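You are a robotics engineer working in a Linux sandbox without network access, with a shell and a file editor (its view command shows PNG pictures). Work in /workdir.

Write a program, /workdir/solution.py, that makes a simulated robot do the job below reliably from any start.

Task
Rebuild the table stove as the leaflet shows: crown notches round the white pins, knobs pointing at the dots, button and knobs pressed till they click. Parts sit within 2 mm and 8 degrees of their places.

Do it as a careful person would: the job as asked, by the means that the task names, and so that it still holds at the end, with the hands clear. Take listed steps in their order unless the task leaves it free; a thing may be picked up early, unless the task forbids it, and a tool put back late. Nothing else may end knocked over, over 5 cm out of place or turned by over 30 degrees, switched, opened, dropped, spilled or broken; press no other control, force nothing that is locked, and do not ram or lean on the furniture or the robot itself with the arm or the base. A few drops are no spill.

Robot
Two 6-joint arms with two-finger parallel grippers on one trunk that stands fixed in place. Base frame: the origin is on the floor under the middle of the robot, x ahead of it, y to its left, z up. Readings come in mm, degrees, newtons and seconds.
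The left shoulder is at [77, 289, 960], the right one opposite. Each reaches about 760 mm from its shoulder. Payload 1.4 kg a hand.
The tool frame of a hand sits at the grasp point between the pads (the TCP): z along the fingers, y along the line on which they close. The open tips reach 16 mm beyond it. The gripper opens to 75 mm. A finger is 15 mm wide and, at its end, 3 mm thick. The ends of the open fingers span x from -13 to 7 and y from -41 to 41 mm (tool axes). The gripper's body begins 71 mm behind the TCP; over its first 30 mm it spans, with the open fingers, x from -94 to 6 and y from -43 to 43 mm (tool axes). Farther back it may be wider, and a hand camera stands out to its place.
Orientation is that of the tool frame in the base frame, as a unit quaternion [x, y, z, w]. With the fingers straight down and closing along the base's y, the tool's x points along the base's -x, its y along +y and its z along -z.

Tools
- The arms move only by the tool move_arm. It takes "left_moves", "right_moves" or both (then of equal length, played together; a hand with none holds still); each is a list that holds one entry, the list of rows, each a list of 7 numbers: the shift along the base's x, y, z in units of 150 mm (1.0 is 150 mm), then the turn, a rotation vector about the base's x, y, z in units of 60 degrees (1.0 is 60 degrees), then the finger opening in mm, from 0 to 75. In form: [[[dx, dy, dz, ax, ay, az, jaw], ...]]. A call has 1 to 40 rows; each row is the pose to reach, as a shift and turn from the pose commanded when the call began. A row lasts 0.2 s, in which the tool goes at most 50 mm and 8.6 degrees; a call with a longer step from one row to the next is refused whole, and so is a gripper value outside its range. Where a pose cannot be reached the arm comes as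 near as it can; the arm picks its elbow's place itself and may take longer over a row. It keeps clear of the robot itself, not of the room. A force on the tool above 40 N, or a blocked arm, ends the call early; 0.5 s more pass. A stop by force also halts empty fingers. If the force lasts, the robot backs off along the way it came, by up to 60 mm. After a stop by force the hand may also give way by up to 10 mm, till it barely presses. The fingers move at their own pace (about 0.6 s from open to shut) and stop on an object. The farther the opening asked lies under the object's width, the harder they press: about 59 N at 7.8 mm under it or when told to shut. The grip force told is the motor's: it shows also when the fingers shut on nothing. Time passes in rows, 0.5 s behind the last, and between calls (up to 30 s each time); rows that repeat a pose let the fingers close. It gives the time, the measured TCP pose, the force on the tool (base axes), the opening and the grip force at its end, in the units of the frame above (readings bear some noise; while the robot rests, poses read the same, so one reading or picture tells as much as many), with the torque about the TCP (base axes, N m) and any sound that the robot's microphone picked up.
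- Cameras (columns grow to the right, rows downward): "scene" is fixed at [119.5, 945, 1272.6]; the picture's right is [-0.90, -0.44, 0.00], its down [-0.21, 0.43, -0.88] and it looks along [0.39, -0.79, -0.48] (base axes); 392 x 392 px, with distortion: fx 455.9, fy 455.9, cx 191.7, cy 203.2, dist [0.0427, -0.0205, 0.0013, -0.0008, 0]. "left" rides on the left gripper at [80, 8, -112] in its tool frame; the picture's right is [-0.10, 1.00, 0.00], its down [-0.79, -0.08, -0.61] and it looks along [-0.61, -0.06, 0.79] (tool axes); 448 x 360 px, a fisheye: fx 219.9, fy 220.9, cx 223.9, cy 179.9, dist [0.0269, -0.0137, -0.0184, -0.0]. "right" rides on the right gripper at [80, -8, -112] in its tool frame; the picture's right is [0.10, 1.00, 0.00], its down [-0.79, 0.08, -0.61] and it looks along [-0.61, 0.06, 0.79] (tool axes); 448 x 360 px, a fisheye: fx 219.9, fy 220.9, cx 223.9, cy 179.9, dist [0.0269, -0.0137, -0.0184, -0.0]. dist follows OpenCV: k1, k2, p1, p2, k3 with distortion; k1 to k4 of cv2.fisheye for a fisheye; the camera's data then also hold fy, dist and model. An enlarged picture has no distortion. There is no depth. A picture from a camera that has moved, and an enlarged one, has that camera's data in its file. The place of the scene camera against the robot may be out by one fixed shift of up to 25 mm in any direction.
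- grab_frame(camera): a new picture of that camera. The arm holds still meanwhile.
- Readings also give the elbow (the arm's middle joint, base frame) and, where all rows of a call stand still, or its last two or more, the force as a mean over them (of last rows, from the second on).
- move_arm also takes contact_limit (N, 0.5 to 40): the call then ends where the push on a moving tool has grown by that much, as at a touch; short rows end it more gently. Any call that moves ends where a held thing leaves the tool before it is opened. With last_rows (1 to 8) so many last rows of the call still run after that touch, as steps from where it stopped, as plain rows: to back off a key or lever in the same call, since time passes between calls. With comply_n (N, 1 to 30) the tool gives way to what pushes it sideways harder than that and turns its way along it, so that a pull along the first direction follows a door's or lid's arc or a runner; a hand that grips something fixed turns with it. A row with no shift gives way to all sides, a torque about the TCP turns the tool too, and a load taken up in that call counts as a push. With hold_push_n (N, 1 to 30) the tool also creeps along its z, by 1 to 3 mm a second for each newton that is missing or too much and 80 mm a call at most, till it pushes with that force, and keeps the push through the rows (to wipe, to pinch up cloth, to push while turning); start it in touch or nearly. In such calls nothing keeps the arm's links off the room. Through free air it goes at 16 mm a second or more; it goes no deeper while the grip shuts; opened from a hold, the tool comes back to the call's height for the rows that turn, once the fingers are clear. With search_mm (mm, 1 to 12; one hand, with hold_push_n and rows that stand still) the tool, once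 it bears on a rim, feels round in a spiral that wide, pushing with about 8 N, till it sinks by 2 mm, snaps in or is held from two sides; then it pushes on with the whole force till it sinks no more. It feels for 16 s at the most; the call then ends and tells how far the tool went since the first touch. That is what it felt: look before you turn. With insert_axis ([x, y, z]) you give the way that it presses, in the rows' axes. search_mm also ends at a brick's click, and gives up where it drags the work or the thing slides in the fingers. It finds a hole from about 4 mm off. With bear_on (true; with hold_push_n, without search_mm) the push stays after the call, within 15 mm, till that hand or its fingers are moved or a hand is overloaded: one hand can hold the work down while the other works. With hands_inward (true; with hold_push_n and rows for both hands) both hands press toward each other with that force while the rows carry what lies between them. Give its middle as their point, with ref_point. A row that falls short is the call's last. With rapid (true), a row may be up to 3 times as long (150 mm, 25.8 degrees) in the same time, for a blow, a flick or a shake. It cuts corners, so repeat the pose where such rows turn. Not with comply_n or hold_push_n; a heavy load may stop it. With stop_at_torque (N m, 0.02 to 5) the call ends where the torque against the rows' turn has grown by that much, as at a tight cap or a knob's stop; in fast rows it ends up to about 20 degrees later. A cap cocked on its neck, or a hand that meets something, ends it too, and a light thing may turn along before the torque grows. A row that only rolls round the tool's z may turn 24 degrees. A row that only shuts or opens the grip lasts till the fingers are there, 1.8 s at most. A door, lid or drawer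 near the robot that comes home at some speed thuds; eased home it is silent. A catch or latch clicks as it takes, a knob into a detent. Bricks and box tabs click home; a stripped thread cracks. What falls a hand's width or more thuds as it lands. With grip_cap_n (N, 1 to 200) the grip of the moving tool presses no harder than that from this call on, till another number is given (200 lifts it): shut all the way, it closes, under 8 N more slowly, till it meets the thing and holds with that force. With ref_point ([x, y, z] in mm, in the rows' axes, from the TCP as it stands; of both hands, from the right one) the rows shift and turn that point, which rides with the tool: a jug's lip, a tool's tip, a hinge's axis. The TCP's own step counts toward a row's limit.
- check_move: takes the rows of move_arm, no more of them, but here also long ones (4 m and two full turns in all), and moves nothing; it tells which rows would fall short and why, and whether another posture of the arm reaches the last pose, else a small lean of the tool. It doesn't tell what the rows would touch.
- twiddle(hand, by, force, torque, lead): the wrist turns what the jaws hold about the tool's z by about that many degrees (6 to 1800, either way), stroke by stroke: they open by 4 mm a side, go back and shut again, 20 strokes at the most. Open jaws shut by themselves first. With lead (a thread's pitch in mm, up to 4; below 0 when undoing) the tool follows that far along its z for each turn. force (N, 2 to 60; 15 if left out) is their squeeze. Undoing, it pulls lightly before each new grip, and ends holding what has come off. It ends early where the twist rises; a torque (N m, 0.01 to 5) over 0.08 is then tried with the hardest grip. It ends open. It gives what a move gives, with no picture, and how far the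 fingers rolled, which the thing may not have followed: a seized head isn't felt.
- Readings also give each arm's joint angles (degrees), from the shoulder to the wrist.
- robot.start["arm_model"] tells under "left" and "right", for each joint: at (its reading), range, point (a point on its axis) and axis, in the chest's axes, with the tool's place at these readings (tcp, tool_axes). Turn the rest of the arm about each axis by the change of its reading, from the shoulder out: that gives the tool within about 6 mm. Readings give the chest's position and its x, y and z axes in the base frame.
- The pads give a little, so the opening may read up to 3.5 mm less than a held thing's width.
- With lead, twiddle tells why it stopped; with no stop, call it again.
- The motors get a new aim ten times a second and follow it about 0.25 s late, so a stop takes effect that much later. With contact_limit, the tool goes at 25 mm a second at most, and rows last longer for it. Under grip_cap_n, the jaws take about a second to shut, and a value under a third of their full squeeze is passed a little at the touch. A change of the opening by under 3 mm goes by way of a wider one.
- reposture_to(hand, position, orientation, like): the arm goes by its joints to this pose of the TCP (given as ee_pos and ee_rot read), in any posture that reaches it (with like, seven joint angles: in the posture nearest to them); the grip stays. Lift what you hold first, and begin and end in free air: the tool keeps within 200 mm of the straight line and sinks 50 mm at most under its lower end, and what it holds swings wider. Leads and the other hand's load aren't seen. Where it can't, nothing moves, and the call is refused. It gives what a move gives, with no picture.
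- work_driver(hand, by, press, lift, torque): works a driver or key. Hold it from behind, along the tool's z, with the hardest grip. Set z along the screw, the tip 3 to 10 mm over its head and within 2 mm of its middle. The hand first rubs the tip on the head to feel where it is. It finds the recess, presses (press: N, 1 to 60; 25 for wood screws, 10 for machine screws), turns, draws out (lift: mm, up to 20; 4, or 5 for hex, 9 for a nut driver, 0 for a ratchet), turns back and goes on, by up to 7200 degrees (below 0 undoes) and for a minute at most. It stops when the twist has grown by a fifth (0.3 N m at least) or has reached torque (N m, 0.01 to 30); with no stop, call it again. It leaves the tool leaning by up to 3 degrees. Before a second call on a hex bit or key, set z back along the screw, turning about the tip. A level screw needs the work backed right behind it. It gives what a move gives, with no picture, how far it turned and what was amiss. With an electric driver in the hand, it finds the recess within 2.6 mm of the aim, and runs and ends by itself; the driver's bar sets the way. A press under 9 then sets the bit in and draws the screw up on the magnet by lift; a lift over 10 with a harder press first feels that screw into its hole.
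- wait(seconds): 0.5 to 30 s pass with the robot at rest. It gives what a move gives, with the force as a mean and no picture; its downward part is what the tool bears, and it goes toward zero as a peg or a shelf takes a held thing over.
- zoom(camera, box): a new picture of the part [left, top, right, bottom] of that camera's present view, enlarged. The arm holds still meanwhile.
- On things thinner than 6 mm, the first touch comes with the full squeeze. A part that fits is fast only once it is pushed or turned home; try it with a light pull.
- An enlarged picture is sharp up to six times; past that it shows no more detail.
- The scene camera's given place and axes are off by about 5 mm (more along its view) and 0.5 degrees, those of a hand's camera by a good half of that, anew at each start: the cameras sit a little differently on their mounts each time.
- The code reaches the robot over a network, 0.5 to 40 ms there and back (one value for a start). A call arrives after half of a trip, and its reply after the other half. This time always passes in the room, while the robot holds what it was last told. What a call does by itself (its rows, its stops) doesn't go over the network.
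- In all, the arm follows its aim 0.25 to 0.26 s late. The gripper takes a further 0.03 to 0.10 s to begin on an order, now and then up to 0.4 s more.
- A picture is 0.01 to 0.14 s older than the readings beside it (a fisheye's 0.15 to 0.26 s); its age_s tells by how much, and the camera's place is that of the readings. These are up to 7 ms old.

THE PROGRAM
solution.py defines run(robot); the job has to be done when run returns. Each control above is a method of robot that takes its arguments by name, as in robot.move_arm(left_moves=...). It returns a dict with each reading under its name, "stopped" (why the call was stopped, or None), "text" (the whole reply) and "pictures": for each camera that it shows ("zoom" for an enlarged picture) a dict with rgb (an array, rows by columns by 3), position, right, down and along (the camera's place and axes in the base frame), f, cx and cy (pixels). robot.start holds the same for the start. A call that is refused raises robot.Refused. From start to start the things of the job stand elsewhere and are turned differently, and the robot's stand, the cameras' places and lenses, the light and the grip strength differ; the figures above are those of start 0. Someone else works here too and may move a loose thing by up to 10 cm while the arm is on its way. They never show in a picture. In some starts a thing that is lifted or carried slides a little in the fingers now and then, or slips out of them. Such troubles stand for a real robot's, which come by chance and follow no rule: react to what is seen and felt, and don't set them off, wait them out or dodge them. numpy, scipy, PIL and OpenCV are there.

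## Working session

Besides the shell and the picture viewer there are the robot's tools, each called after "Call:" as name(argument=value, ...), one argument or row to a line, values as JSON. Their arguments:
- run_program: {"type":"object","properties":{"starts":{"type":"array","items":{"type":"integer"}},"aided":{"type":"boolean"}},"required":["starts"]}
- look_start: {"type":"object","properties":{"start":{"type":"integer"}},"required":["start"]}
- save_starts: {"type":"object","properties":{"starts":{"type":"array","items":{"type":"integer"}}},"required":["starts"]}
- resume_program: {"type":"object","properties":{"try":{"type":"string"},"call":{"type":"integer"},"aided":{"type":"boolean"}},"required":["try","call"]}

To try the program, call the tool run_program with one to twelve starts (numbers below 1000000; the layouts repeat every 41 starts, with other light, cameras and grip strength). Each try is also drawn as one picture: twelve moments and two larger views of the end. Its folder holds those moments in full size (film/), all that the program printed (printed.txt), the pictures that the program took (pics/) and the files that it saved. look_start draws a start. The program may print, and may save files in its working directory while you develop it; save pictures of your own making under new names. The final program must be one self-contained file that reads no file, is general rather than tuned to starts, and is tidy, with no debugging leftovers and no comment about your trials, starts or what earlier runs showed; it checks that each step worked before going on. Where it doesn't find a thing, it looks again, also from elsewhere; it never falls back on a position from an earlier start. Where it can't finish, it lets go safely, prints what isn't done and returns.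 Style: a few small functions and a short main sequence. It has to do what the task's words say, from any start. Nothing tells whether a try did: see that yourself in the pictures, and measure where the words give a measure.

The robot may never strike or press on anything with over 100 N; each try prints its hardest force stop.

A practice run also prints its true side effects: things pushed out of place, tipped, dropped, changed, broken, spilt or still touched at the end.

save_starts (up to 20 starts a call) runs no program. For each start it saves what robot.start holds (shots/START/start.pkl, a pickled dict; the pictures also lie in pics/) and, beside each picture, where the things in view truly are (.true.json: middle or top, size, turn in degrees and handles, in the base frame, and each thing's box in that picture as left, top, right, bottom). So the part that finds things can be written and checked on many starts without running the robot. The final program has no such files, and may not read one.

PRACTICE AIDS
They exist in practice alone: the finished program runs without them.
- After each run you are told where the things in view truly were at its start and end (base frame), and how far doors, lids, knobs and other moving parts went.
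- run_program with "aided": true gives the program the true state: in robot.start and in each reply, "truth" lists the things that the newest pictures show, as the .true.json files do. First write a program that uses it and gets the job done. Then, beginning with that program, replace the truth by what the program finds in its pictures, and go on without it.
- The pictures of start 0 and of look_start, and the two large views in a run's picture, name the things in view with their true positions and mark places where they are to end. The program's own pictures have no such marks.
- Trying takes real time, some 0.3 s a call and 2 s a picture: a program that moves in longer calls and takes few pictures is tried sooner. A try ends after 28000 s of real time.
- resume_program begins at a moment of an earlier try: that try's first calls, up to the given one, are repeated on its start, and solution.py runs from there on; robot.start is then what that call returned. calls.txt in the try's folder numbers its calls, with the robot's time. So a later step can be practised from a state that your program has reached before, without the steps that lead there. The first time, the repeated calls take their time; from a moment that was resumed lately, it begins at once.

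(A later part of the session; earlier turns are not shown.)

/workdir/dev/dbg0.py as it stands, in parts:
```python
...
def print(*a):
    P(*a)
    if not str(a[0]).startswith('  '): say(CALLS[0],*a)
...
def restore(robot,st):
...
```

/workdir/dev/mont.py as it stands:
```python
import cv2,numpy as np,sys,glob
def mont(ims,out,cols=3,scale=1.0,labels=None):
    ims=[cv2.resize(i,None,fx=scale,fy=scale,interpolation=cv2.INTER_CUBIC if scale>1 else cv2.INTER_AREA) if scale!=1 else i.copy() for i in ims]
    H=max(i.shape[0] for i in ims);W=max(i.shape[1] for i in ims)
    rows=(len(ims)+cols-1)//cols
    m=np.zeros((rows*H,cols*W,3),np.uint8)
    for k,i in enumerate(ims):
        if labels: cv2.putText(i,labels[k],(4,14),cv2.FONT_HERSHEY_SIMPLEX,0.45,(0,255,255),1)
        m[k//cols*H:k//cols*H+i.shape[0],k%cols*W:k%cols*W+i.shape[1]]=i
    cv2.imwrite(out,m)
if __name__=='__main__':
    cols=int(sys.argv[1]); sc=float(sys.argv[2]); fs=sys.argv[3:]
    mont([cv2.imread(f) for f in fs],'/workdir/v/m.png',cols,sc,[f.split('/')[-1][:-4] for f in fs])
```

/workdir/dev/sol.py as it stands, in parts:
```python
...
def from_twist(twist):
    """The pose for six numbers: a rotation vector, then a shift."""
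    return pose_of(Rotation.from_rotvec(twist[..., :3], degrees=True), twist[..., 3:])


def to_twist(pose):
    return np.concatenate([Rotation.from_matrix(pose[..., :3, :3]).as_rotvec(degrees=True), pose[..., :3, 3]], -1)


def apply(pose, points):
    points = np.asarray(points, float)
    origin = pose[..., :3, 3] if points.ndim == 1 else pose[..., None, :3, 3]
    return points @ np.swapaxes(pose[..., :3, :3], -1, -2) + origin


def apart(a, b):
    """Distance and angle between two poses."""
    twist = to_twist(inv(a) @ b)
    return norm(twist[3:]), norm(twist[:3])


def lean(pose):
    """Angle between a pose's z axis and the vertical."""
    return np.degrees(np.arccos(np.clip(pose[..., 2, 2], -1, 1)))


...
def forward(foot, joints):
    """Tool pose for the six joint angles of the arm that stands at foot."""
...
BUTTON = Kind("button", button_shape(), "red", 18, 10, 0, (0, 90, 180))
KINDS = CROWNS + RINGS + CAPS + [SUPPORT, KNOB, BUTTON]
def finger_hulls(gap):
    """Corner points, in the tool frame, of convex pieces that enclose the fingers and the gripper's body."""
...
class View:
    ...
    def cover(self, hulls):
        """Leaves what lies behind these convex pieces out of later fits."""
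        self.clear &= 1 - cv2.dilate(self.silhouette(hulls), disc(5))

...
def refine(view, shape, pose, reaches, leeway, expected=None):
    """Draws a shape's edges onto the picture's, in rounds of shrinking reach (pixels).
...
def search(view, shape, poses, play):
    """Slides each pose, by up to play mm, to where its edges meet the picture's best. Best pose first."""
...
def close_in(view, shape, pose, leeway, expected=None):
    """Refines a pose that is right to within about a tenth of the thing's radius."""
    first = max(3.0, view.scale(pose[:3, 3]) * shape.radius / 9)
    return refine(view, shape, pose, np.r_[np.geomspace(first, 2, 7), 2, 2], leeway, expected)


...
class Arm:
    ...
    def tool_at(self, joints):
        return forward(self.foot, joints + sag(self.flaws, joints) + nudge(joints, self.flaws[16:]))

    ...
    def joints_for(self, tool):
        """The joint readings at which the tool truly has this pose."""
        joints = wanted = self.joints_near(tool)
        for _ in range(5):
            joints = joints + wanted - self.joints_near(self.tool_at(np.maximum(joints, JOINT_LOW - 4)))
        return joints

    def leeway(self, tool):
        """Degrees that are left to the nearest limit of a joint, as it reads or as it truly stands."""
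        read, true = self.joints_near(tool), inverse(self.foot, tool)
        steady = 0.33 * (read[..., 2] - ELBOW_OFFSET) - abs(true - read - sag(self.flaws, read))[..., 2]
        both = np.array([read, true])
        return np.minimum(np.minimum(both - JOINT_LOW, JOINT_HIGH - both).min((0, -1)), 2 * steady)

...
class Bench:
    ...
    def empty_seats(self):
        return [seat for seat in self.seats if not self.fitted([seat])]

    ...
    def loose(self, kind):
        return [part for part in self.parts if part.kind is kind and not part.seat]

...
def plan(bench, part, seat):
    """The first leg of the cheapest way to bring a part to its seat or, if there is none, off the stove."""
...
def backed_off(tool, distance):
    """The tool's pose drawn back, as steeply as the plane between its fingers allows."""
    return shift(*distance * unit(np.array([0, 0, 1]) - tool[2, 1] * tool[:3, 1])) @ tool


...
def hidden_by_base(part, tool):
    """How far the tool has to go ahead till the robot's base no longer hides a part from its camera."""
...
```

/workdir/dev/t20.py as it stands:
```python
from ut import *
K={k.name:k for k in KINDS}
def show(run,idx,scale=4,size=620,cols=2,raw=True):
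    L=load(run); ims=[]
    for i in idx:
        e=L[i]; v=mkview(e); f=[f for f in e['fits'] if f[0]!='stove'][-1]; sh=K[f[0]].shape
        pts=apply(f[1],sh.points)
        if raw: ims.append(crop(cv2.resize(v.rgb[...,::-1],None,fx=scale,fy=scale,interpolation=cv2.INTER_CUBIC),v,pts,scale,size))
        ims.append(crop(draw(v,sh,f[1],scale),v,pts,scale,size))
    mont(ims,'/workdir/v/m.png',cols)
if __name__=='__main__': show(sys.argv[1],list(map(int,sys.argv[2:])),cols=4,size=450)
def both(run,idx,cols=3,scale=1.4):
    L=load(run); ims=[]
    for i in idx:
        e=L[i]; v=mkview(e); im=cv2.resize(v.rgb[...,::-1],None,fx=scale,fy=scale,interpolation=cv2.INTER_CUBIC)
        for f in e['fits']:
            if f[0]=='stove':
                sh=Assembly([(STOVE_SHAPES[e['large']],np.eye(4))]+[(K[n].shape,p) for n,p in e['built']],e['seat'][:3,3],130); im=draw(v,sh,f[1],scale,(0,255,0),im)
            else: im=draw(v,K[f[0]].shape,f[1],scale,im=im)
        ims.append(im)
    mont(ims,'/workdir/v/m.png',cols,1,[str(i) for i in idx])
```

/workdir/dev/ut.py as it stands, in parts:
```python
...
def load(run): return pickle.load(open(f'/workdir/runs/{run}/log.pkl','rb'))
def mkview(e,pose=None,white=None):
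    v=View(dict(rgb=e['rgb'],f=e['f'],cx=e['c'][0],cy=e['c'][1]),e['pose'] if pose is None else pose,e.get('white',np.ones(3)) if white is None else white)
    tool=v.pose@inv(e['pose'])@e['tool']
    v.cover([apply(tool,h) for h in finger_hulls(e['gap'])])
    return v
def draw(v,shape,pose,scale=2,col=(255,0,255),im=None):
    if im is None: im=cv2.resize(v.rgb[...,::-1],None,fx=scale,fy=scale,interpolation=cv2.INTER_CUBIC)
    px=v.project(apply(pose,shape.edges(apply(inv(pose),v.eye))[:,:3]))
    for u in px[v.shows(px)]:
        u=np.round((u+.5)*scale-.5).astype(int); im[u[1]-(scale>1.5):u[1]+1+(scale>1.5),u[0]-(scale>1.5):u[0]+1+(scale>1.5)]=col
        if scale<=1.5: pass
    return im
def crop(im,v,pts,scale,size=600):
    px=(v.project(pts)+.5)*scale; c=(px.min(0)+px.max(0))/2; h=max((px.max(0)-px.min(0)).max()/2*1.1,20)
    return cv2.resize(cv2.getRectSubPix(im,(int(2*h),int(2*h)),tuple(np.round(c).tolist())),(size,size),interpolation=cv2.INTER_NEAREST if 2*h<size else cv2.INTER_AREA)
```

```bash
cd /workdir; cp -r src dev/src_026; awk '$1>=555 && $1<=720' runs/026_start29/all.txt | cut -c1-210 | head -120
```

```text
 557 1022   v183 measure_held 0.68 [ 0.1  0.1 -0.1 -0.  -0.  -0.2]
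 558 1022   v184 stove 0.52 [-0.   0.7  0.1 -1.3  1.4 -0.3]
 561 1028   insert 1 calls 1 [ 0.2 -1.3  2.4] F [0.1 0.4 0.8]
 562 1030   move l {} [5.28 0.33] z 824.9 F [ 0.5 -1.5  7.7] heard: snap
 563 1031   press True calls 2 [ 0.1 -0.2 -0.8] F [-0.5  1.1  0.7]
 566 1034   v185 misplacement 0.72 [-0.2 -0.1  0.7 -0.1 -0.2  1.2]
 567 1034   v186 stove 0.56 [-0.2  0.7  0.  -1.4  1.4  0.5]
 567 1034   seated? knob [0.05 0.07 0.13 0.09 0.41]
 567 1034 LEG seat button left cost 2.0 tilt 10 off 0 [ 329. -173.  734.] -> [381. 228. 803.]
 569 1041   v188 measure_loose 0.54 [-4.6 14.7 -0.  -2.7 -6.4 10.9]
 569 1041 LEG seat button left cost 2.4 tilt 20 off 0 [ 327. -179.  745.] -> [381. 228. 803.]
 571 1043   v190 measure_loose 0.60 [ 5.4  4.3 -0.   0.2  2.   6.8]
 571 1043   move raised a move was refused: the rows must be a list of 1 to 40 entries z 820.9 gap 28.1 5.54 times; it has an f, cx and cy of its own
 573 1046 Trying again: a move was refused: the rows must be a list of 1 to 40 entries
 575 1049 v191 [ 331. -177.  748.] button 0.66 [ 334. -177.  750.] tilt 1
 575 1049 LEG seat button left cost 2.4 tilt 20 off 0 [ 334. -177.  750.] -> [381. 228. 803.]
 578 1058   v193 measure_loose 0.67 [-0.3  0.4 -0.  -0.4  0.6  0.3]
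 581 1062   v194 measure_loose 0.52 [ 1.4 -1.7 -0.   0.8  0.8 -0.1]
 583 1065   lower short 2.2 [ 0.8 -1.6] F [-1.8  1.6  0.2]
 586 1070   gap 16.4 off [-0.1 -0.1 -0.  -0.2  0.2  0.6]
 589 1078   v195 measure_held 0.71 [-0.4  0.5  0.  -1.6 -2.1  3.3]
 590 1078   v196 stove 0.56 [ 0.2  0.5  0.  -1.4  1.5 -0.7]
 594 1084   v197 measure_held 0.79 [-0.1  0.   0.  -0.  -0.   0.1]
 595 1084   v198 stove 0.56 [ 0.2  0.5 -0.1 -2.2  0.4 -0.7]
 599 1091   insert 1 calls 1 [0.6 0.3 3. ] F [-0.7 -0.1  0.3]
 600 1093   move l {} [5.61 1.16] z 818.0 F [-2.4 -1.8  8.7] heard: snap
 601 1094   press True calls 2 [1.  1.5 0.1] F [ 0.8 -1.8  1.9]
 604 1097   v199 misplacement 0.79 [ 3.9 -8.8  0.   2.6  2.2 -2.6]
 605 1097   v200 stove 0.56 [ 0.1  0.5  0.  -1.1  1.4 -0.2]
 605 1097   seated? button [1.47 0.   0.46 0.68 0.38]
 607 1101 Trying again: the button doesn't sit right
 607 1101 REVIEW
 611 1108 v202 [380. 230. 802.] button 0.72 [381. 228. 798.] tilt 1
 613 1113   v203 misplacement 0.71 [-0.6  0.4  0.2 -0.2 -0.4 -0.1]
 614 1113   v204 stove 0.45 [-0.9  0.2  0.1 -0.2  0.2 -0.2]
 614 1113   seated? knob [0.06 0.   0.27 0.08 0.42]
 616 1117   v205 misplacement 0.61 [ 0.2  0.2 -0.3  0.7 -0.2 -0.4]
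 617 1117   v206 stove 0.50 [ 0.   0.3 -0.1  0.4 -1.1 -0.2]
 617 1117   seated? pan support [0.03 0.04 0.35 0.07 0.48]
 619 1121   v207 misplacement 0.56 [-0.   0.2  0.  -0.6  1.6 -0.3]
 620 1121   v208 stove 0.59 [-0.3  0.   0.3 -0.1  1.   0.2]
 620 1121   seated? pan support [0.06 0.04 0.31 0.   0.53]
 622 1126   v209 misplacement 0.76 [ 0.2  0.2 -0.   0.9  2.9 -0.4]
 623 1126   v210 stove 0.62 [ 0.3 -0.1  0.2  0.7  3.  -0.1]
 623 1126   seated? large cap [0.05 0.   0.06 0.07 0.39]
 625 1128   v211 misplacement 0.83 [-0.3  0.1  0.   0.7 -0.3  0. ]
 626 1128   v212 stove 0.56 [-0.3 -0.   0.  -0.4 -0.4  0.6]
 626 1128   seated? small cap [0.02 0.   0.25 0.24 0.36]
 628 1132   v213 shows_under 0.77 [ 0.1  0.2  0.   0.7  2.7 -0.6]
 628 1132   brass 0.75 px 1176 facing 0.76
 630 1135   v214 shows_under 0.82 [-0.2  0.1  0.   1.2  0.2 -0.4]
 630 1135   brass 0.89 px 1464 facing 0.74
 630 1135   reviewed [ 0.  0.  0. -0.  0.  0.]
 630 1135 LEG seat button left cost 0.2 tilt 5 off 0 [381. 228. 798.] -> [381. 228. 803.]
 632 1140   v216 measure_loose 0.64 [-0.5 -0.1  0.  -0.5  1.3  2.9]
 637 1147   v217 measure_loose 0.69 [ 0.1 -0.3 -0.  -0.2 -0.4  0.5]
 643 1156   move l {} [0.82 0.34] z 877.9 F [ 0.3 -0.1 -1.1] heard: pop
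 643 1156   gap 16.9 off [-0.1  0.1 -0.1 -0.4 -0.   0.2]
 645 1158   v218 measure_held 0.75 [-1.2  0.8 -0.  -0.  -0.3 -1.4]
 646 1158   v219 stove 0.62 [-0.   0.2  0.2 -1.1  0.7 -1.1]
 650 1162   v220 measure_held 0.79 [ 1.3 -0.5 -0.  -0.1 -0.4  1. ]
 651 1162   v221 stove 0.63 [-0.   0.2  0.  -1.8  0.2 -1.7]
 655 1168   insert 1 calls 1 [ 0.2 -0.5  1.2] F [-1.  -0.8 -0.5]
 656 1170   move l {} [5.64 0.7 ] z 821.5 F [-0.1  2.9 16.1] heard: snap
 657 1171   press True calls 2 [ 0.1 -0.9 -0.8] F [-0.4  0.9  4.9]
 660 1174   v222 misplacement 0.62 [ 1.1 -0.5 -0.   0.8  0.7  0.3]
 661 1174   v223 stove 0.63 [-0.   0.2 -0.  -1.3 -0.5 -1.2]
 661 1174   seated? button [0.06 0.   0.04 0.23 0.47]
 661 1174 LEG seat knob left cost 0.5 tilt 5 off 0 [306.  48. 740.] -> [381. 316. 803.]
 664 1183   v225 measure_loose 0.66 [ 0.5  0.  -0.4 -3.1  1.8  0.3]
 668 1188   v226 measure_loose 0.66 [ 0.   0.   0.2 -0.2 -0.5 -0.3]
 673 1197   gap 27.1 off [-0.1  0.2 -0.2  0.3  0.5 -0. ]
 676 1204   v227 measure_held 0.67 [ 0.1 -0.3  0.4 -1.3 -1.2 -0.3]
 677 1204   v228 stove 0.59 [ 0.2  0.3  0.1 -0.7  1.2 -1. ]
 681 1210   v229 measure_held 0.73 [ 0.  -0.1 -0.  -0.1 -0.1  0.3]
 682 1210   v230 stove 0.57 [ 0.5  0.1  0.2 -0.9  1.8 -1.6]
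 685 1216   insert 1 calls 1 [-0.  -0.   3.1] F [-0.2 -0.7  1.1]
 686 1218   move l {} [5.88 0.21] z 824.9 F [ 0.2  0.5 11.9] heard: snap
 687 1218   press True calls 2 [-0.4 -0.2 -0. ] F [-0.4 -0.4  4. ]
 690 1222   v231 misplacement 0.73 [ 0.2  0.2 -0.2  0.6  0.5  1.3]
 691 1222   v232 stove 0.60 [ 0.3  0.2  0.1 -0.3  2.2 -0.5]
 691 1222   seated? knob [0.02 0.01 0.12 0.05 0.41]
 691 1222 REVIEW
 695 1231   v234 misplacement 0.75 [ 0.3 -0.   0.1 -0.2  1.2 -0.1]
 696 1231   v235 stove 0.56 [ 0.2 -0.1  0.1  0.3  1.3 -0.3]
 696 1231   seated? knob [0.03 0.   0.08 0.11 0.39]
 698 1235   v236 misplacement 0.54 [-0.2  0.   0.   0.5  0.3 -0.9]
 699 1235   v237 stove 0.62 [-0.1 -0.   0.   0.1  0.5 -0.4]
 699 1235   seated? button [0.02 0.   0.06 0.13 0.55]
 701 1239   v238 misplacement 0.73 [-0.4  0.4  0.3 -0.2 -0.7 -0.1]
 702 1239   v239 stove 0.52 [-0.6  0.3  0.1 -0.  -0.7 -0. ]
 702 1239   seated? knob [0.03 0.05 0.08 0.   0.41]
 704 1243   v240 misplacement 0.61 [ 0.1  0.2 -0.2  0.9  1.  -0.3]
 705 1243   v241 stove 0.53 [-0.   0.1 -0.   0.6  0.2 -0.2]
 705 1243   seated? pan support [0.03 0.03 0.31 0.04 0.48]
 707 1248   v242 misplacement 0.56 [-0.1  0.2  0.  -0.4  1.5  0. ]
 708 1248   v243 stove 0.59 [-0.3  0.   0.2  0.2  0.8  0.4]
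 708 1248   seated? pan support [0.05 0.04 0.33 0.03 0.53]
 710 1253   v244 misplacement 0.76 [ 0.1  0.2 -0.   0.2  3.4 -0.2]
 711 1253   v245 stove 0.61 [ 0.4 -0.   0.4 -0.3  3.2  0.1]
 711 1253   seated? large cap [0.05 0.   0.09 0.14 0.39]
 713 1256   v246 misplacement 0.83 [-0.2  0.1  0.   1.  -0.  -0.5]
 714 1256   v247 stove 0.56 [-0.3 -0.   0.  -0.2 -0.2  0.4]
 714 1256   seated? small cap [0.02 0.   0.26 0.31 0.36]
 716 1260   v248 shows_under 0.76 [ 0.1  0.2 -0.   0.7  3.1 -0.2]
 716 1260   brass 0.69 px 1227 facing 0.76
 718 1263   v249 shows_under 0.84 [-0.3  0.1  0.   0.8 -0.1 -0.4]
 718 1263   brass 0.90 px 1442 facing 0.74
 718 1263   reviewed [ 0.  0.  0. -0.  0.  0.]
 719 1266 The stove is rebuilt.
 719 1266 END calls 719 pics 221 real 2131 cpu 222
```

```bash
cd /workdir && cat > dev/t54.py <<'EOF'
import re,sys,glob,numpy as np
from collections import defaultdict
np.set_printoptions(precision=2,suppress=True,linewidth=170)
R=defaultdict(list); B=[]
for f in sorted(sum([glob.glob(f'/workdir/runs/{r}_start*/all.txt') for r in sys.argv[1:]],[])):
    rev=False
    for l in open(f):
        if 'REVIEW' in l: rev=True
        if 'reviewed' in l: rev=False
        m=re.search(r'seated\? (.*?) \[(.*)\]',l)
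        if m:
            v=np.array(m[2].split(),float); R[rev,m[1].split()[-1]].append(v)
            if v.max()>0.75: print(f.split('/')[-2],rev,l.strip())
        m=re.search(r'brass (\S+)',l)
        if m: B.append(float(m[1]))
for k in sorted(R): v=np.array(R[k]); print(k,len(v),'max',v.max(0),'mean',v.mean(0))
print('brass',np.sort(B)[:10],len(B))
EOF
python dev/t54.py 026; grep -h "insert" runs/026_*/all.txt | awk '{print $4}' | sort | uniq -c;  grep -H "insert [2-9N1][0-9o ]" runs/026_*/all.txt | grep -v "insert 1 " | cut -c1-150; grep -c REVIEW runs/026_*/all.txt
```

```text
026_start13 True 790 1380   seated? large cap [0.08 0.   0.79 0.11 0.34]
026_start15 True 511  867   seated? button [0.08 0.   0.08 0.88 0.55]
026_start19 True 663 1168   seated? large cap [0.07 0.   0.94 0.15 0.34]
026_start21 True 716 1259   seated? button [0.21 0.   0.03 0.86 0.45]
026_start29 False 605 1097   seated? button [1.47 0.   0.46 0.68 0.38]
(False, 'button') 13 max [1.47 0.   0.46 0.68 0.5 ] mean [0.25 0.   0.11 0.21 0.45]
(False, 'cap') 24 max [0.19 0.   0.56 0.6  0.49] mean [0.06 0.   0.39 0.29 0.35]
(False, 'crown') 24 max [0.41 0.16 0.38 0.43 0.43] mean [0.04 0.04 0.19 0.07 0.36]
(False, 'knob') 24 max [0.14 0.24 0.65 0.21 0.45] mean [0.07 0.06 0.17 0.1  0.39]
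(False, 'ring') 24 max [0.17 0.   0.55 0.13 0.49] mean [0.06 0.   0.28 0.06 0.42]
(False, 'support') 24 max [0.22 0.06 0.7  0.3  0.53] mean [0.04 0.02 0.28 0.1  0.5 ]
(True, 'button') 12 max [0.21 0.   0.17 0.88 0.55] mean [0.14 0.   0.08 0.31 0.48]
(True, 'cap') 28 max [0.09 0.   0.94 0.48 0.39] mean [0.04 0.   0.4  0.2  0.36]
(True, 'knob') 25 max [0.13 0.21 0.27 0.53 0.43] mean [0.05 0.06 0.15 0.16 0.38]
(True, 'ring') 2 max [0.04 0.   0.35 0.16 0.4 ] mean [0.04 0.   0.33 0.12 0.4 ]
(True, 'support') 26 max [0.09 0.07 0.56 0.32 0.53] mean [0.04 0.02 0.23 0.1  0.48]
brass [0.6  0.61 0.61 0.67 0.67 0.68 0.69 0.69 0.71 0.72] 28
    121 1
      1 12
      1 14
      2 2
      2 4
      3 5
      3 6
runs/026_start13/all.txt: 174  397   insert 6 calls 24 [ 0.4 -1.6  7.8] F [-3.7  0.1  1.9]
runs/026_start13/all.txt: 651 1161   insert 14 calls 63 [-0.1 -1.6  6.5] F [-2.6 -3.9  4.6]
runs/026_start19/all.txt: 319  621   insert 4 calls 16 [-1.4 -1.  -1.1] F [0.6 0.2 5.8]
runs/026_start20/all.txt: 533  957   insert 5 calls 21 [-1.6 -0.4  3.8] F [0.1 2.4 1.3]
runs/026_start20/all.txt: 584 1035   insert 5 calls 20 [-1.  -0.6  6.6] F [-1.  -0.4  1.6]
runs/026_start21/all.txt: 594 1075   insert 6 calls 26 [ 1.5 -2.4  2.5] F [-1.1 -1.1  0.3]
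runs/026_start21/all.txt: 647 1148   insert 6 calls 26 [ 1.6 -2.5  4.7] F [-0.3  0.2  1.2]
runs/026_start23/all.txt: 359  672   insert 4 calls 12 [-1.7  0.  -1.2] F [0.6 2.7 2.2]
runs/026_start25/all.txt: 257  509   insert 2 calls 6 [1.6 0.5 0.8] F [-0.9 -3.7  5.4]
runs/026_start25/all.txt: 661 1120   insert 12 calls 54 [-2.4 -1.2  6.1] F [-0.8 -0.5  0.5]
runs/026_start28/all.txt: 446  797   insert 2 calls 6 [ 0.3 -0.4  2.2] F [-0.5 -0.9  1.4]
runs/026_start7/all.txt: 619 1069   insert 5 calls 20 [-2.1 -0.4  2.5] F [ 0.5 -0.1  1.3]
runs/026_start0/all.txt:1
runs/026_start13/all.txt:1
runs/026_start15/all.txt:1
runs/026_start19/all.txt:1
runs/026_start20/all.txt:1
runs/026_start21/all.txt:1
runs/026_start23/all.txt:2
runs/026_start24/all.txt:1
runs/026_start25/all.txt:1
runs/026_start28/all.txt:1
runs/026_start29/all.txt:2
runs/026_start7/all.txt:2
```

```bash
cd /workdir && awk '$1>=305 && $1<=375' runs/026_start7/all.txt | cut -c1-190 | grep -v "stove 0" | head -50; echo; awk '$1>=368 && $1<=420' runs/026_start21/all.txt | cut -c1-190 | head -40
```

```text
 306  598   v99 measure_loose 0.91 [-0.   0.   0.  -0.2 -1.6  1.6]
 314  609   gap 50.6 off [ 0.  -0.1  0.2 -0.1  0.6  0.1]
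 316  612   v100 measure_held 0.90 [ 0.2  0.2  0.   0.3  0.6 -0.3]
 321  617   v102 measure_held 0.43 [-14.4   1.1   0.    1.4   5.3  -4.2]
 321  617   v102 measure_held 0.38 [-0.9  0.3  0.  -0.  -0.1  0.4]
 326  622   v104 measure_held 0.26 [-0.  -0.1 -0.   1.7  2.9 -9.6]
 326  622   v104 measure_held 0.26 [ 0.1 -0.2 -0.   0.9 -0.3 -7.2]
 329  628   v105 measure_held 0.93 [14.4 -1.1 -0.  -1.5 -6.2  2.7]
 334  635 Trying again: the large cap can't be made out in the fingers
 334  635 REVIEW
 338  644 v107 [303.  17. 740.] large cap 0.89 [305.  14. 743.] tilt 0
 340  647   v108 misplacement 0.76 [-0.3 -0.1 -0.   0.8  2.4  1.8]
 341  647   seated? small flame ring [0.04 0.   0.35 0.16 0.39]
 343  650   v110 misplacement 0.75 [-0.  -0.3  0.  -0.3  1.7 -0.4]
 344  650   seated? large flame ring [0.03 0.   0.31 0.09 0.4 ]
 344  650   reviewed [ 0.  0.  0.  0. -0.  0.]
 344  650 LEG seat large cap left cost 1.4 tilt 10 off 0 [305.  14. 743.] -> [521. 266. 831.]
 346  655   v113 measure_loose 0.86 [-0.1  0.3 -0.  -1.7  2.7  0.4]
 350  660   v114 measure_loose 0.89 [ 0.   0.   0.  -1.4 -0.9  0.4]
 355  668   gap 50.6 off [ 0.   0.2  0.1 -0.1 -0.2 -0.6]
 358  676   v115 measure_held 0.89 [ 0.  -0.1 -0.   0.5  1.  -0.3]
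 362  679   v117 measure_held 0.91 [ 0.   0.1  0.  -0.1 -0.  -0.3]
 367  685   insert 1 calls 1 [ 1.  -0.1 -1.6] F [0.6 0.9 2.7]
 368  686   press True calls 1 [ 1.   0.2 -1.3] F [ 0.4 -0.4  1.4]
 371  689   v119 misplacement 0.89 [-0.2 -0.  -0.  -0.7 -0.7  1.1]
 372  689   seated? large cap [0.02 0.   0.51 0.24 0.33]
 372  689 LEG stop small cap right cost 5.5 tilt 5 off 0 [ 302. -208.  736.] -> [320.  60. 740.]
 375  698   v122 measure_loose 0.55 [-0.1 -3.   0.  -1.7  0.4  1.4]

 370  740   insert 1 calls 1 [ 0.5  0.5 -0.5] F [0.  0.  2.8]
 371  741   press True calls 1 [ 0.4  0.4 -0.2] F [ 1.1 -0.7  1.8]
 374  744   v123 misplacement 0.69 [ 0.2  0.7  0.  -1.3 -0.7  1.1]
 375  744   v124 stove 0.77 [ 0.   0.1 -0.2 -1.   0.9 -0.1]
 375  744   seated? large flame ring [0.03 0.   0.55 0.07 0.43]
 375  744 LEG seat small cap right cost 2.7 tilt 25 off 0 [ 407. -179.  752.] -> [506.  -9. 831.]
 379  754   v126 measure_loose 0.44 [-3.8  4.9 -0.  -3.4  0.3  3. ]
 383  760   v127 measure_loose 0.36 [  7.7 -10.6  -0.    3.9   7.3   3.7]
 392  772 Trying again: the fingers missed the small cap
 394  775 v128 [ 403. -169.  748.] large cap 0.93 [ 404. -198.  745.] tilt 0
 400  784 scan 3 views ['small cap']
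 402  788 v133 [ 280. -158.  740.] small cap 0.95 [ 279. -157.  738.] tilt 0
 402  788 LEG seat small cap right cost 3.3 tilt 20 off 0 [ 279. -157.  738.] -> [506.  -9. 831.]
 404  792   v135 measure_loose 0.84 [-0.1 -0.4  0.  -3.6 -0.7  0.4]
 407  796   v136 measure_loose 0.83 [-0.   0.8 -0.  -0.2 -1.3  0.3]
 414  807   gap 40.6 off [-0.1 -0.5 -0.1  0.6  0.1 -0.4]
 416  810   v137 measure_held 0.82 [ 0.1  0.1  0.  -0.2  1.1 -0.1]
 417  810   v138 stove 0.81 [ 0.2 -0.1  0.2 -0.7  1.1 -0.3]
```

```bash
cd /workdir/dev && cat > t55.py <<'EOF'
from ut import *
run,a,b=sys.argv[1],int(sys.argv[2]),int(sys.argv[3])
M=pickle.load(open(f'/workdir/runs/{run}/moves.pkl','rb'))
for m in M:
    if a<=m['call']<=b and ('settle' not in m['stack'] or len(sys.argv)>4) and (m['stack'][-1]!='insert' or len(sys.argv)>4): print(m['call'],m['stack'][-2:],'tool',m['tool'][:3,3].round(1),'lag',(m['reading']-m['cmd'])[:3,3].round(1),'F',m['F'],m['gap'])
EOF
awk '$1>=575 && $1<=660' ../runs/026_start13/all.txt | cut -c1-150; python t55.py 026_start13 585 654;  awk '$1>=595 && $1<=670' ../runs/026_start25/all.txt | cut -c1-150; python t55.py 026_start25 605 664
```

```text
 576 1061   gap 28.4 off [-0.1  0.2  0.2 -0.6 -0.4  0. ]
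 579 1070   v158 measure_held 0.78 [-0.1 -0.7  1.2  3.5 -3.  -1. ]
 580 1070   v159 stove 0.62 [ 0.1  0.1  0.2 -0.5  0.6 -0.5]
 584 1075   v160 measure_held 0.79 [-0.  -0.  -0.1  0.  -0.  -0. ]
 585 1075   v161 stove 0.60 [ 0.2 -0.2  0.4 -2.2  3.1 -0.4]
 651 1161   insert 14 calls 63 [-0.1 -1.6  6.5] F [-2.6 -3.9  4.6]
 652 1163   move r {} [6.65 0.7 ] z 823.4 F [ 1.6 -1.9  6.9] heard: snap
 653 1164   press True calls 2 [-0.1 -2.2 -1.1] F [ 0.3 -1.1  1.1]
 656 1167   v162 misplacement 0.87 [-0.8 -0.2  1.2  1.1  0.7  1.9]
 657 1167   v163 stove 0.63 [ 0.   0.1  0.5 -1.7  2.2  0.2]
 657 1167   seated? knob [0.06 0.24 0.14 0.04 0.34]
 657 1167 LEG stop button right cost 3.5 tilt 5 off 0 [ 348. -281.  734.] -> [380.   0. 740.]
 659 1173   v165 measure_loose 0.61 [ 0.5  0.  -0.   1.3  1.1  2.9]
589 ['insert', 'slide'] tool [457.7  80.2 833.7] lag [-0.5  2.3  8.9] F [-0.9 -0.6  5.8] 28.4
594 ['insert', 'slide'] tool [458.8  79.7 833.7] lag [-1.6  1.9  8.5] F [-1.  -2.3  5.3] 28.4
599 ['insert', 'slide'] tool [459.1  81.5 834.3] lag [-0.4  1.6  7. ] F [ 0.1 -1.5  4.3] 28.4
603 ['insert', 'slide'] tool [456.6  81.2 833.8] lag [-0.3  2.1  9.1] F [-0.7 -2.8  5.7] 28.4
608 ['insert', 'slide'] tool [456.3  78.1 833.8] lag [-0.3  0.8  7.7] F [-1.7 -0.5  4.6] 28.4
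613 ['insert', 'slide'] tool [457.8  77.1 833.1] lag [-1.   0.4  6.9] F [ 1.3 -0.3  3.7] 28.2
618 ['insert', 'slide'] tool [459.1  77.6 832.8] lag [-1.5  0.3  7.6] F [-3.4 -4.1  6.4] 28.2
623 ['insert', 'slide'] tool [460.4  80.4 834.1] lag [-2.2  1.2  7.6] F [-1.5 -2.2  4.1] 28.2
627 ['insert', 'slide'] tool [459.1  82.7 833.5] lag [-1.2  2.5  9.7] F [-0.6 -1.   5.7] 28.2
632 ['insert', 'slide'] tool [457.1  82.1 833.7] lag [0.3 1.4 8.4] F [-0.3 -1.2  6.4] 28.2
637 ['insert', 'slide'] tool [455.2  80.7 833.9] lag [-1.2  1.1  7.2] F [-0.5 -0.8  3.9] 28.2
642 ['insert', 'slide'] tool [455.6  78.4 833.5] lag [-1.   1.1  6.6] F [-3.9 -3.9  5.1] 28.2
647 ['insert', 'slide'] tool [456.1  76.8 834. ] lag [-1.7  1.6  7.9] F [ 0.5 -1.   4.2] 28.2
651 ['insert', 'slide'] tool [458.5  76.4 831.7] lag [-1.2  1.1  7.8] F [-2.6 -3.9  4.6] 28.2
652 ['fit_part', 'press'] tool [458.3  75.8 823.4] lag [-1.4  0.4  6.5] F [ 1.6 -1.9  6.9] 28.2
653 ['fit_part', 'press'] tool [458.4  75.9 824.1] lag [-1.3  0.5  3.2] F [ 0.3 -1.1  1.1] 28.2
654 ['let_go', 'set_jaw'] tool [459.4  75.7 823.8] lag [-0.3  0.3  2.9] F [-1.8 -1.7  0.3] 38.0
 596 1040   gap 28.7 off [ 0.1 -0.2 -0.2  0.4 -0.2 -0.5]
 598 1042   v177 measure_held 0.78 [-0.1 -0.1 -0.1 -1.9 -0.8 -1. ]
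 599 1042   v178 stove 0.64 [ 0.   0.4  0.2 -0.3 -0.8  1.2]
 603 1047   v179 measure_held 0.78 [-0.  0. -0.  0.  0.  0.]
 604 1047   v180 stove 0.61 [ 0.   0.4  0.   1.2 -2.1  1.4]
 661 1120   insert 12 calls 54 [-2.4 -1.2  6.1] F [-0.8 -0.5  0.5]
 662 1121   move r {} [4.32 0.56] z 826.1 F [-3.1 -1.2  3.4] heard: snap
 663 1122   press True calls 2 [-2.5 -0.9 -0.6] F [-0.1  1.3  0.1]
 666 1125   v181 misplacement 0.86 [0.2 0.4 0.4 1.3 1.5 1.1]
 667 1125   v182 stove 0.62 [ 0.1  0.4  0.1  0.6 -1.7  2. ]
 667 1125   seated? knob [0.04 0.04 0.17 0.01 0.35]
 667 1125 REVIEW
608 ['insert', 'slide'] tool [499.1  39.5 836. ] lag [ 0.5 -0.8  6.5] F [-1.4  0.7  5.3] 28.7
613 ['insert', 'slide'] tool [501.   39.9 835.9] lag [ 1.7 -0.3  8.6] F [-3.5 -1.9  4.8] 28.7
617 ['insert', 'slide'] tool [500.4  41.  835.6] lag [ 1.6 -1.   8.9] F [-0.5  3.1  7.4] 28.7
622 ['insert', 'slide'] tool [497.1  40.4 835. ] lag [-0.6 -1.7  5.9] F [-3.8 -1.2  4. ] 28.7
627 ['insert', 'slide'] tool [497.1  39.  835.2] lag [ 0.6 -0.5  7.5] F [-1.4  3.4  5.2] 28.7
632 ['insert', 'slide'] tool [499.1  38.4 836.4] lag [-0.5 -0.6  6.2] F [-0.9  2.2  3.5] 28.7
637 ['insert', 'slide'] tool [500.4  38.2 835.6] lag [ 1.  -1.2  7.8] F [-2.9 -3.4  5.3] 28.7
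642 ['insert', 'slide'] tool [502.2  41.  835.7] lag [ 1.1 -0.2  8.4] F [-2.  -1.5  4.9] 28.7
646 ['insert', 'slide'] tool [500.7  42.9 835.4] lag [ 2.  -1.2  8.7] F [-0.8  2.6  6.3] 28.7
651 ['insert', 'slide'] tool [497.6  41.6 835.5] lag [ 1.  -1.8  7.3] F [-0.8  2.5  6.9] 28.7
656 ['insert', 'slide'] tool [495.4  41.8 834.7] lag [-0.2 -1.6  5.5] F [-2.1 -2.1  1.8] 28.7
661 ['insert', 'slide'] tool [495.6  39.4 833.8] lag [ 0.7 -0.4  5. ] F [-0.8 -0.5  0.5] 28.7
662 ['fit_part', 'press'] tool [495.5  39.7 826.1] lag [ 0.6 -0.1  4.3] F [-3.1 -1.2  3.4] 28.7
663 ['fit_part', 'press'] tool [495.5  39.7 827.1] lag [ 0.6 -0.1  1.3] F [-0.1  1.3  0.1] 28.7
664 ['let_go', 'set_jaw'] tool [494.8  39.4 826.8] lag [-0.1 -0.4  1. ] F [-0.5 -1.2 -0.6] 37.4
```

```bash
cd /workdir/dev && python -c "
from t20 import *
both('026_start7',[100,102,104,105],cols=2,scale=1.3)"
```

```text
(no output)
```

View /workdir/v/m.png

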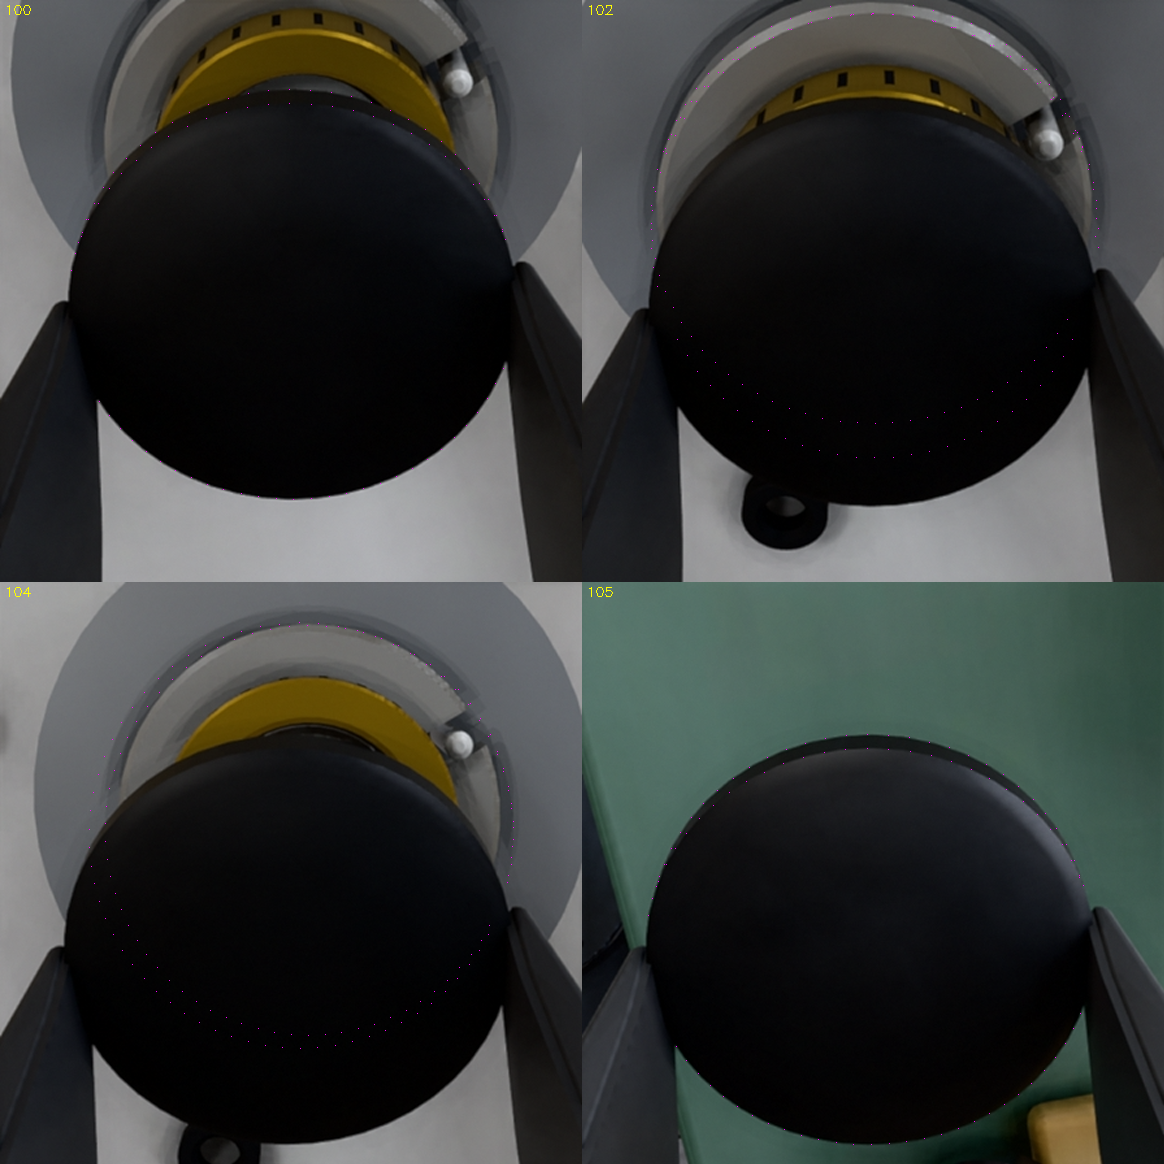

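```bash
cd /workdir/dev && cat ut.py | head -50; cat > t56.py <<'EOF'
from ut import *
K={k.name:k for k in KINDS}
L=load('026_start7'); e=L[102]; v=mkview(e); kind=K['large cap']
v.cover([apply(e['tool'],h) for h in finger_hulls(e['gap'])])
held=inv(L[100]['tool'])@L[100]['fits'][0][1]; pose=e['tool']@held
f=close_in(v,kind.shape,pose,(4,4,.03,3,3,3)); print('close_in',f.score,to_twist(inv(pose)@f.pose).round(1))
f=refine(v,kind.shape,pose,(4,3,2,2),(4,4,.03,3,3,3)); print('narrow',f.score,to_twist(inv(pose)@f.pose).round(1))
tilts = from_twist(np.array([(a, b, 0, 0, 0, 0) for a in (0, -9, 9) for b in (0, -9, 9)], float))
for p in search(v,kind.shape,pose@tilts,6):
    f=close_in(v,kind.shape,p,(6,6,.03,6,6,4)); print(to_twist(inv(pose)@p).round(1),'->%.2f'%f.score,to_twist(inv(pose)@f.pose).round(1))
EOF
python t56.py
```

```text
from sol import *
import pickle,sys,time,glob
from mont import mont
np.set_printoptions(precision=2, suppress=True, linewidth=170)
def load(run): return pickle.load(open(f'/workdir/runs/{run}/log.pkl','rb'))
def mkview(e,pose=None,white=None):
    v=View(dict(rgb=e['rgb'],f=e['f'],cx=e['c'][0],cy=e['c'][1]),e['pose'] if pose is None else pose,e.get('white',np.ones(3)) if white is None else white)
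    tool=v.pose@inv(e['pose'])@e['tool']
    v.cover([apply(tool,h) for h in finger_hulls(e['gap'])])
    return v
def draw(v,shape,pose,scale=2,col=(255,0,255),im=None):
    if im is None: im=cv2.resize(v.rgb[...,::-1],None,fx=scale,fy=scale,interpolation=cv2.INTER_CUBIC)
    px=v.project(apply(pose,shape.edges(apply(inv(pose),v.eye))[:,:3]))
    for u in px[v.shows(px)]:
        u=np.round((u+.5)*scale-.5).astype(int); im[u[1]-(scale>1.5):u[1]+1+(scale>1.5),u[0]-(scale>1.5):u[0]+1+(scale>1.5)]=col
        if scale<=1.5: pass
    return im
def crop(im,v,pts,scale,size=600):
    px=(v.project(pts)+.5)*scale; c=(px.min(0)+px.max(0))/2; h=max((px.max(0)-px.min(0)).max()/2*1.1,20)
    return cv2.resize(cv2.getRectSubPix(im,(int(2*h),int(2*h)),tuple(np.round(c).tolist())),(size,size),interpolation=cv2.INTER_NEAREST if 2*h<size else cv2.INTER_AREA)
close_in 0.4180440837857594 [-4.8  1.4 -0.  -0.2 -0.4 -1.1]
narrow 0.8019220191837589 [ 0.  -0.   0.   0.1  0.1  0.2]
[-9.   0.  -0.   1.2  6.5  0. ] ->0.43 [-14.4   1.1  -0.1   1.4   5.3  -4.2]
[-9.   9.  -0.  -0.7  6.8  0. ] ->0.37 [-13.5  11.7   0.2  -0.1   6.4  -0.6]
[-9.  -9.  -0.   1.2  6.5  0. ] ->0.38 [-14.2   0.4  -1.2   1.5   6.2  -1. ]
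[ 0.   9.  -0.   1.2  6.5  0. ] ->0.19 [ 7.  14.8 -0.6 -0.   8.1 -2.4]
[ 9.   9.  -0.  -0.7  6.9  0. ] ->0.23 [ 3.5 13.5  0.8 -1.6  5.3  1.2]
[ 9.  -0.  -0.   1.2  6.6  0. ] ->0.28 [ 4.1 -5.1 -0.4  2.6  5.1  2.7]
[ 0.  -0.  -0.   1.2  6.5  0. ] ->0.43 [-13.5   1.5  -0.1   1.3   5.6  -3.7]
[-0.  -9.  -0.   1.2  6.5  0. ] ->0.20 [  0.3 -11.4   0.    1.    5.7  -2.4]
[ 9.  -9.  -0.   1.2  6.6  0. ] ->0.21 [10.8 -9.2  0.1  1.2  6.  -2.8]
```

```bash
cd /workdir/dev && cat > t57.py <<'EOF'
import re,sys,glob,numpy as np
from collections import defaultdict
np.set_printoptions(precision=1,suppress=True,linewidth=170)
R=defaultdict(list)
for f in sorted(sum([glob.glob(f'/workdir/runs/{r}_start*/all.txt') for r in sys.argv[1:]],[])):
    S=[]
    for l in open(f):
        m=re.search(r'LEG seat (.*?) (left|right)',l)
        if m: kind=m[1].split()[-1]; S=[]; side=m[2][0]
        m=re.search(r'stove \S+ \[(.*)\]',l)
        if m: S.append(np.array(m[1].split(),float))
        m=re.search(r'insert (\S+) calls (\d+) \[(.*?)\]',l)
        if m: calls=int(m[2]); d=np.linalg.norm((S[-1]-S[-2])[3:5]) if len(S)>1 else -1; n=len(S)
        m=re.search(r'press (\S+) calls (\d+) \[(.*?)\]',l)
        if m: R[kind].append((d,calls,n,np.linalg.norm(np.array(m[3].split(),float)[:2]),side=='l'))
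for k,v in R.items():
    v=np.array(v); print(k,len(v),'first try %.2f'%(v[:,1]==1).mean(),'last corr mean %.1f'%v[:,0].mean(),'final off mean %.1f'%v[:,3].mean(),'left %.2f'%v[:,4].mean())
    for lo,hi in ((0,1),(1,2),(2,9)):
        w=v[(v[:,0]>=lo)&(v[:,0]<hi)]
        if len(w): print('   corr',lo,hi,len(w),'first try %.2f'%(w[:,1]==1).mean(),'calls',np.sort(w[w[:,1]>1,1]).astype(int),'off %.1f'%w[:,3].mean())
EOF
python t57.py 024 026
```

```text
crown 48 first try 0.94 last corr mean 0.8 final off mean 1.0 left 0.79
   corr 0 1 33 first try 0.94 calls [15 24] off 0.9
   corr 1 2 13 first try 0.92 calls [20] off 1.2
   corr 2 9 2 first try 1.00 calls [] off 0.6
ring 48 first try 0.90 last corr mean 0.8 final off mean 0.9 left 0.83
   corr 0 1 31 first try 0.84 calls [ 6 10 16 20 21] off 1.0
   corr 1 2 16 first try 1.00 calls [] off 0.8
   corr 2 9 1 first try 1.00 calls [] off 0.9
cap 49 first try 0.86 last corr mean 0.9 final off mean 1.1 left 0.76
   corr 0 1 31 first try 0.90 calls [ 6  6 12] off 1.0
   corr 1 2 17 first try 0.82 calls [16 53 71] off 1.4
   corr 2 9 1 first try 0.00 calls [16] off 1.6
support 51 first try 0.98 last corr mean 1.0 final off mean 0.9 left 1.00
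   corr 0 1 31 first try 0.97 calls [21] off 0.8
   corr 1 2 19 first try 1.00 calls [] off 1.1
   corr 2 9 1 first try 1.00 calls [] off 1.1
knob 46 first try 0.80 last corr mean 1.0 final off mean 1.1 left 0.76
   corr 0 1 27 first try 0.93 calls [20 20] off 1.0
   corr 1 2 17 first try 0.71 calls [ 5  6 15 26 54] off 1.2
   corr 2 9 2 first try 0.00 calls [21 63] off 2.0
button 24 first try 0.83 last corr mean 0.7 final off mean 1.7 left 0.71
   corr 0 1 17 first try 0.94 calls [26] off 1.6
   corr 1 2 7 first try 0.57 calls [ 6 20 26] off 1.9
```

```bash
cd /workdir/dev && grep -n "^ *[0-9]* *[0-9]* v[0-9]" ../runs/026_start21/all.txt | head -14 | cut -c1-130; grep -n "^ *[0-9]* *[0-9]* v[0-9]" ../runs/026_start29/all.txt | head -14 | cut -c1-130;  awk '$1>=566 && $1<=574' ../runs/026_start29/all.txt | head -3; python t55.py 026_start29 566 575 all
```

```text
3:  82  226 v34 [ 406. -386.  740.] button 0.61 [ 409. -385.  735.] tilt 1
4:  84  231 v35 [ 412. -176.  748.] small cap 0.48 [ 407. -179.  752.] tilt 29
5:  86  237 v36 [ 542. -416.  740.] small crown 0.81 [ 537. -415.  738.] tilt 0
6:  88  241 v37 [ 694. -358.  740.] small flame ring 0.71 [ 697. -360.  738.] tilt 0
7:  90  246 v38 [ 286. -326.  740.] knob 0.85 [ 287. -324.  740.] tilt 1
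8:  92  251 v39 [ 580. -172.  748.] large crown 0.81 [ 570. -167.  746.] tilt 0
9:  94  256 v40 [ 292. -228.  740.] knob 0.83 [ 291. -229.  739.] tilt 1
10:  96  262 v41 [ 596. -264.  748.] large flame ring 0.66 [ 588. -260.  745.] tilt 0
11:  98  267 v42 [ 286. -162.  740.] nothing
12: 101  275 v43 [314. 452. 748.] pan support 0.69 [314. 447. 742.] tilt 4
13: 103  279 v44 [548. 426. 748.] pan support 0.65 [548. 427. 746.] tilt 0
14: 105  284 v45 [234. -82. 740.] nothing
15: 107  289 v46 [230. 356. 740.] nothing
16: 109  292 v47 [224. 332. 740.] nothing
3:  81  213 v34 [ 458. -118.  748.] small cap 0.88 [ 453. -119.  742.] tilt 1
4:  83  218 v35 [ 478. -236.  740.] large cap 0.68 [ 472. -240.  735.] tilt 0
5:  85  224 v36 [ 692. -210.  740.] small flame ring 0.61 [ 691. -215.  732.] tilt 0
6:  87  229 v37 [ 332. -178.  748.] button 0.60 [ 329. -173.  734.] tilt 0
7:  89  232 v38 [548. -62. 748.] large crown 0.80 [544. -63. 743.] tilt 1
8:  91  237 v39 [310.  48. 740.] knob 0.66 [306.  48. 740.] tilt 1
9:  93  242 v40 [ 320. -266.  740.] nothing
10:  95  246 v41 [ 624. -160.  740.] small crown 0.76 [ 616. -161.  734.] tilt 1
11:  97  250 v42 [ 272. -112.  740.] knob 0.53 [ 267. -115.  740.] tilt 2
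12: 100  259 v43 [592. 596. 748.] pan support 0.64 [588. 588. 747.] tilt 4
13: 103  267 v44 [ 664. -224.  740.] nothing
14: 106  275 v45 [320. 574. 748.] pan support 0.64 [320. 570. 751.] tilt 1
15: 109  282 v46 [440. -94. 748.] nothing
16: 111  286 v47 [ 668. -188.  740.] nothing
 566 1034   v185 misplacement 0.72 [-0.2 -0.1  0.7 -0.1 -0.2  1.2]
 567 1034   v186 stove 0.56 [-0.2  0.7  0.  -1.4  1.4  0.5]
 567 1034   seated? knob [0.05 0.07 0.13 0.09 0.41]
568 ['approach', 'travel'] tool [ 324.5 -172.6  811.5] lag [0.2 0.9 1.3] F [ 0.5 -1.7  0. ] 28.1
570 ['approach', 'travel'] tool [ 324.8 -175.5  820.8] lag [-0.  -0.2 -0.3] F [ 0.9 -1.4 -0.3] 28.1
572 ['let_go', 'set_jaw'] tool [ 324.8 -175.5  820.8] lag [-0.  -0.2 -0.3] F [ 0.9 -1.6  0.7] 28.1
573 ['let_go', 'slide'] tool [ 324.  -174.   844.7] lag [-0.8 -0.1 -1.4] F [ 0.2 -0.7 -0.5] 28.1
574 ['go_over', 'travel'] tool [ 298.5 -109.7  942.1] lag [-0.9 -0.2  2.1] F [0.6 0.2 0.8] 28.1
```

```bash
cd /workdir/dev && cat > t58.py <<'EOF'
from ut import *
exec(open('dbg0.py').read().split("def restore")[1].split("@wrap")[0].join(["def restore",""]))
L=load('026_start29'); st=L[189]; b=restore(None,st); part=b.loose(BUTTON)[0]; seat=b.empty_seats()[0]
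print(seat.kind.name,part.pose[:3,3],lean(part.pose))
leg=plan(b,part,seat); arm=leg.arm; print(leg.cost,arm.side,arm.flaws)
new=L[190]['fits'][-1][1]; print(apart(new,part.pose)); arm.reading=L[190]['reading']; print('joints',arm.joints)
for d in (55,24,0):
    t=backed_off(new@leg.grip,d); j=arm.joints_for(t); print(d,j,arm.leeway(t),apart(forward(arm.foot,j),arm.reading),apart(arm.tool_at(j),t))
print(hidden_by_base(part,backed_off(part.pose@leg.grip,55)))
EOF
python t58.py; python -c "
from t20 import *
L=load('026_start29'); ims=[]
for run,idx in (('026_start29',[37,188,190,191,199]),('026_start21',[35,126,127])):
  L=load(run)
  for i in idx:
    e=L[i]; v=mkview(e); f=e['fits'][-1]; sh=K[f[0]].shape; pts=apply(f[1],sh.points*1.3)
    ims.append(crop(draw(v,sh,f[1],3),v,pts,3,400))
mont(ims,'/workdir/v/m.png',4)"
```

```text
button [ 326.64 -179.39  744.81] 15.4159023327455
2.418274437318224 left [ 0.01 -0.38  1.8   1.2   1.73  3.13  0.03 -0.28  0.48 -0.92  0.11 -0.14 -0.05  0.09  0.8  -2.36  7.98 -4.34 -1.27]
(np.float64(7.124992344190535), np.float64(6.942252150578608))
joints [-67.26  61.71  47.91  64.38   2.32 103.84]
55 [-66.2   81.88 -83.99  92.68   0.09 106.93] -15.75299069242915 (np.float64(435.894018273799), np.float64(83.39848601222096)) (np.float64(703.4849108816668), np.float64(87.74114782295084))
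24 [-66.15  85.27 -84.65  89.42   0.09 106.97] -15.738668667018356 (np.float64(423.2768026912735), np.float64(83.91590091007038)) (np.float64(289.70595849123674), np.float64(88.31284274627362))
0 [-66.11  82.05 -12.51  80.65   0.1  107.01] -16.341420317036942 (np.float64(139.06978301010952), np.float64(23.898196421720478)) (np.float64(772.6659249060317), np.float64(29.547639055170603))
0.0
```

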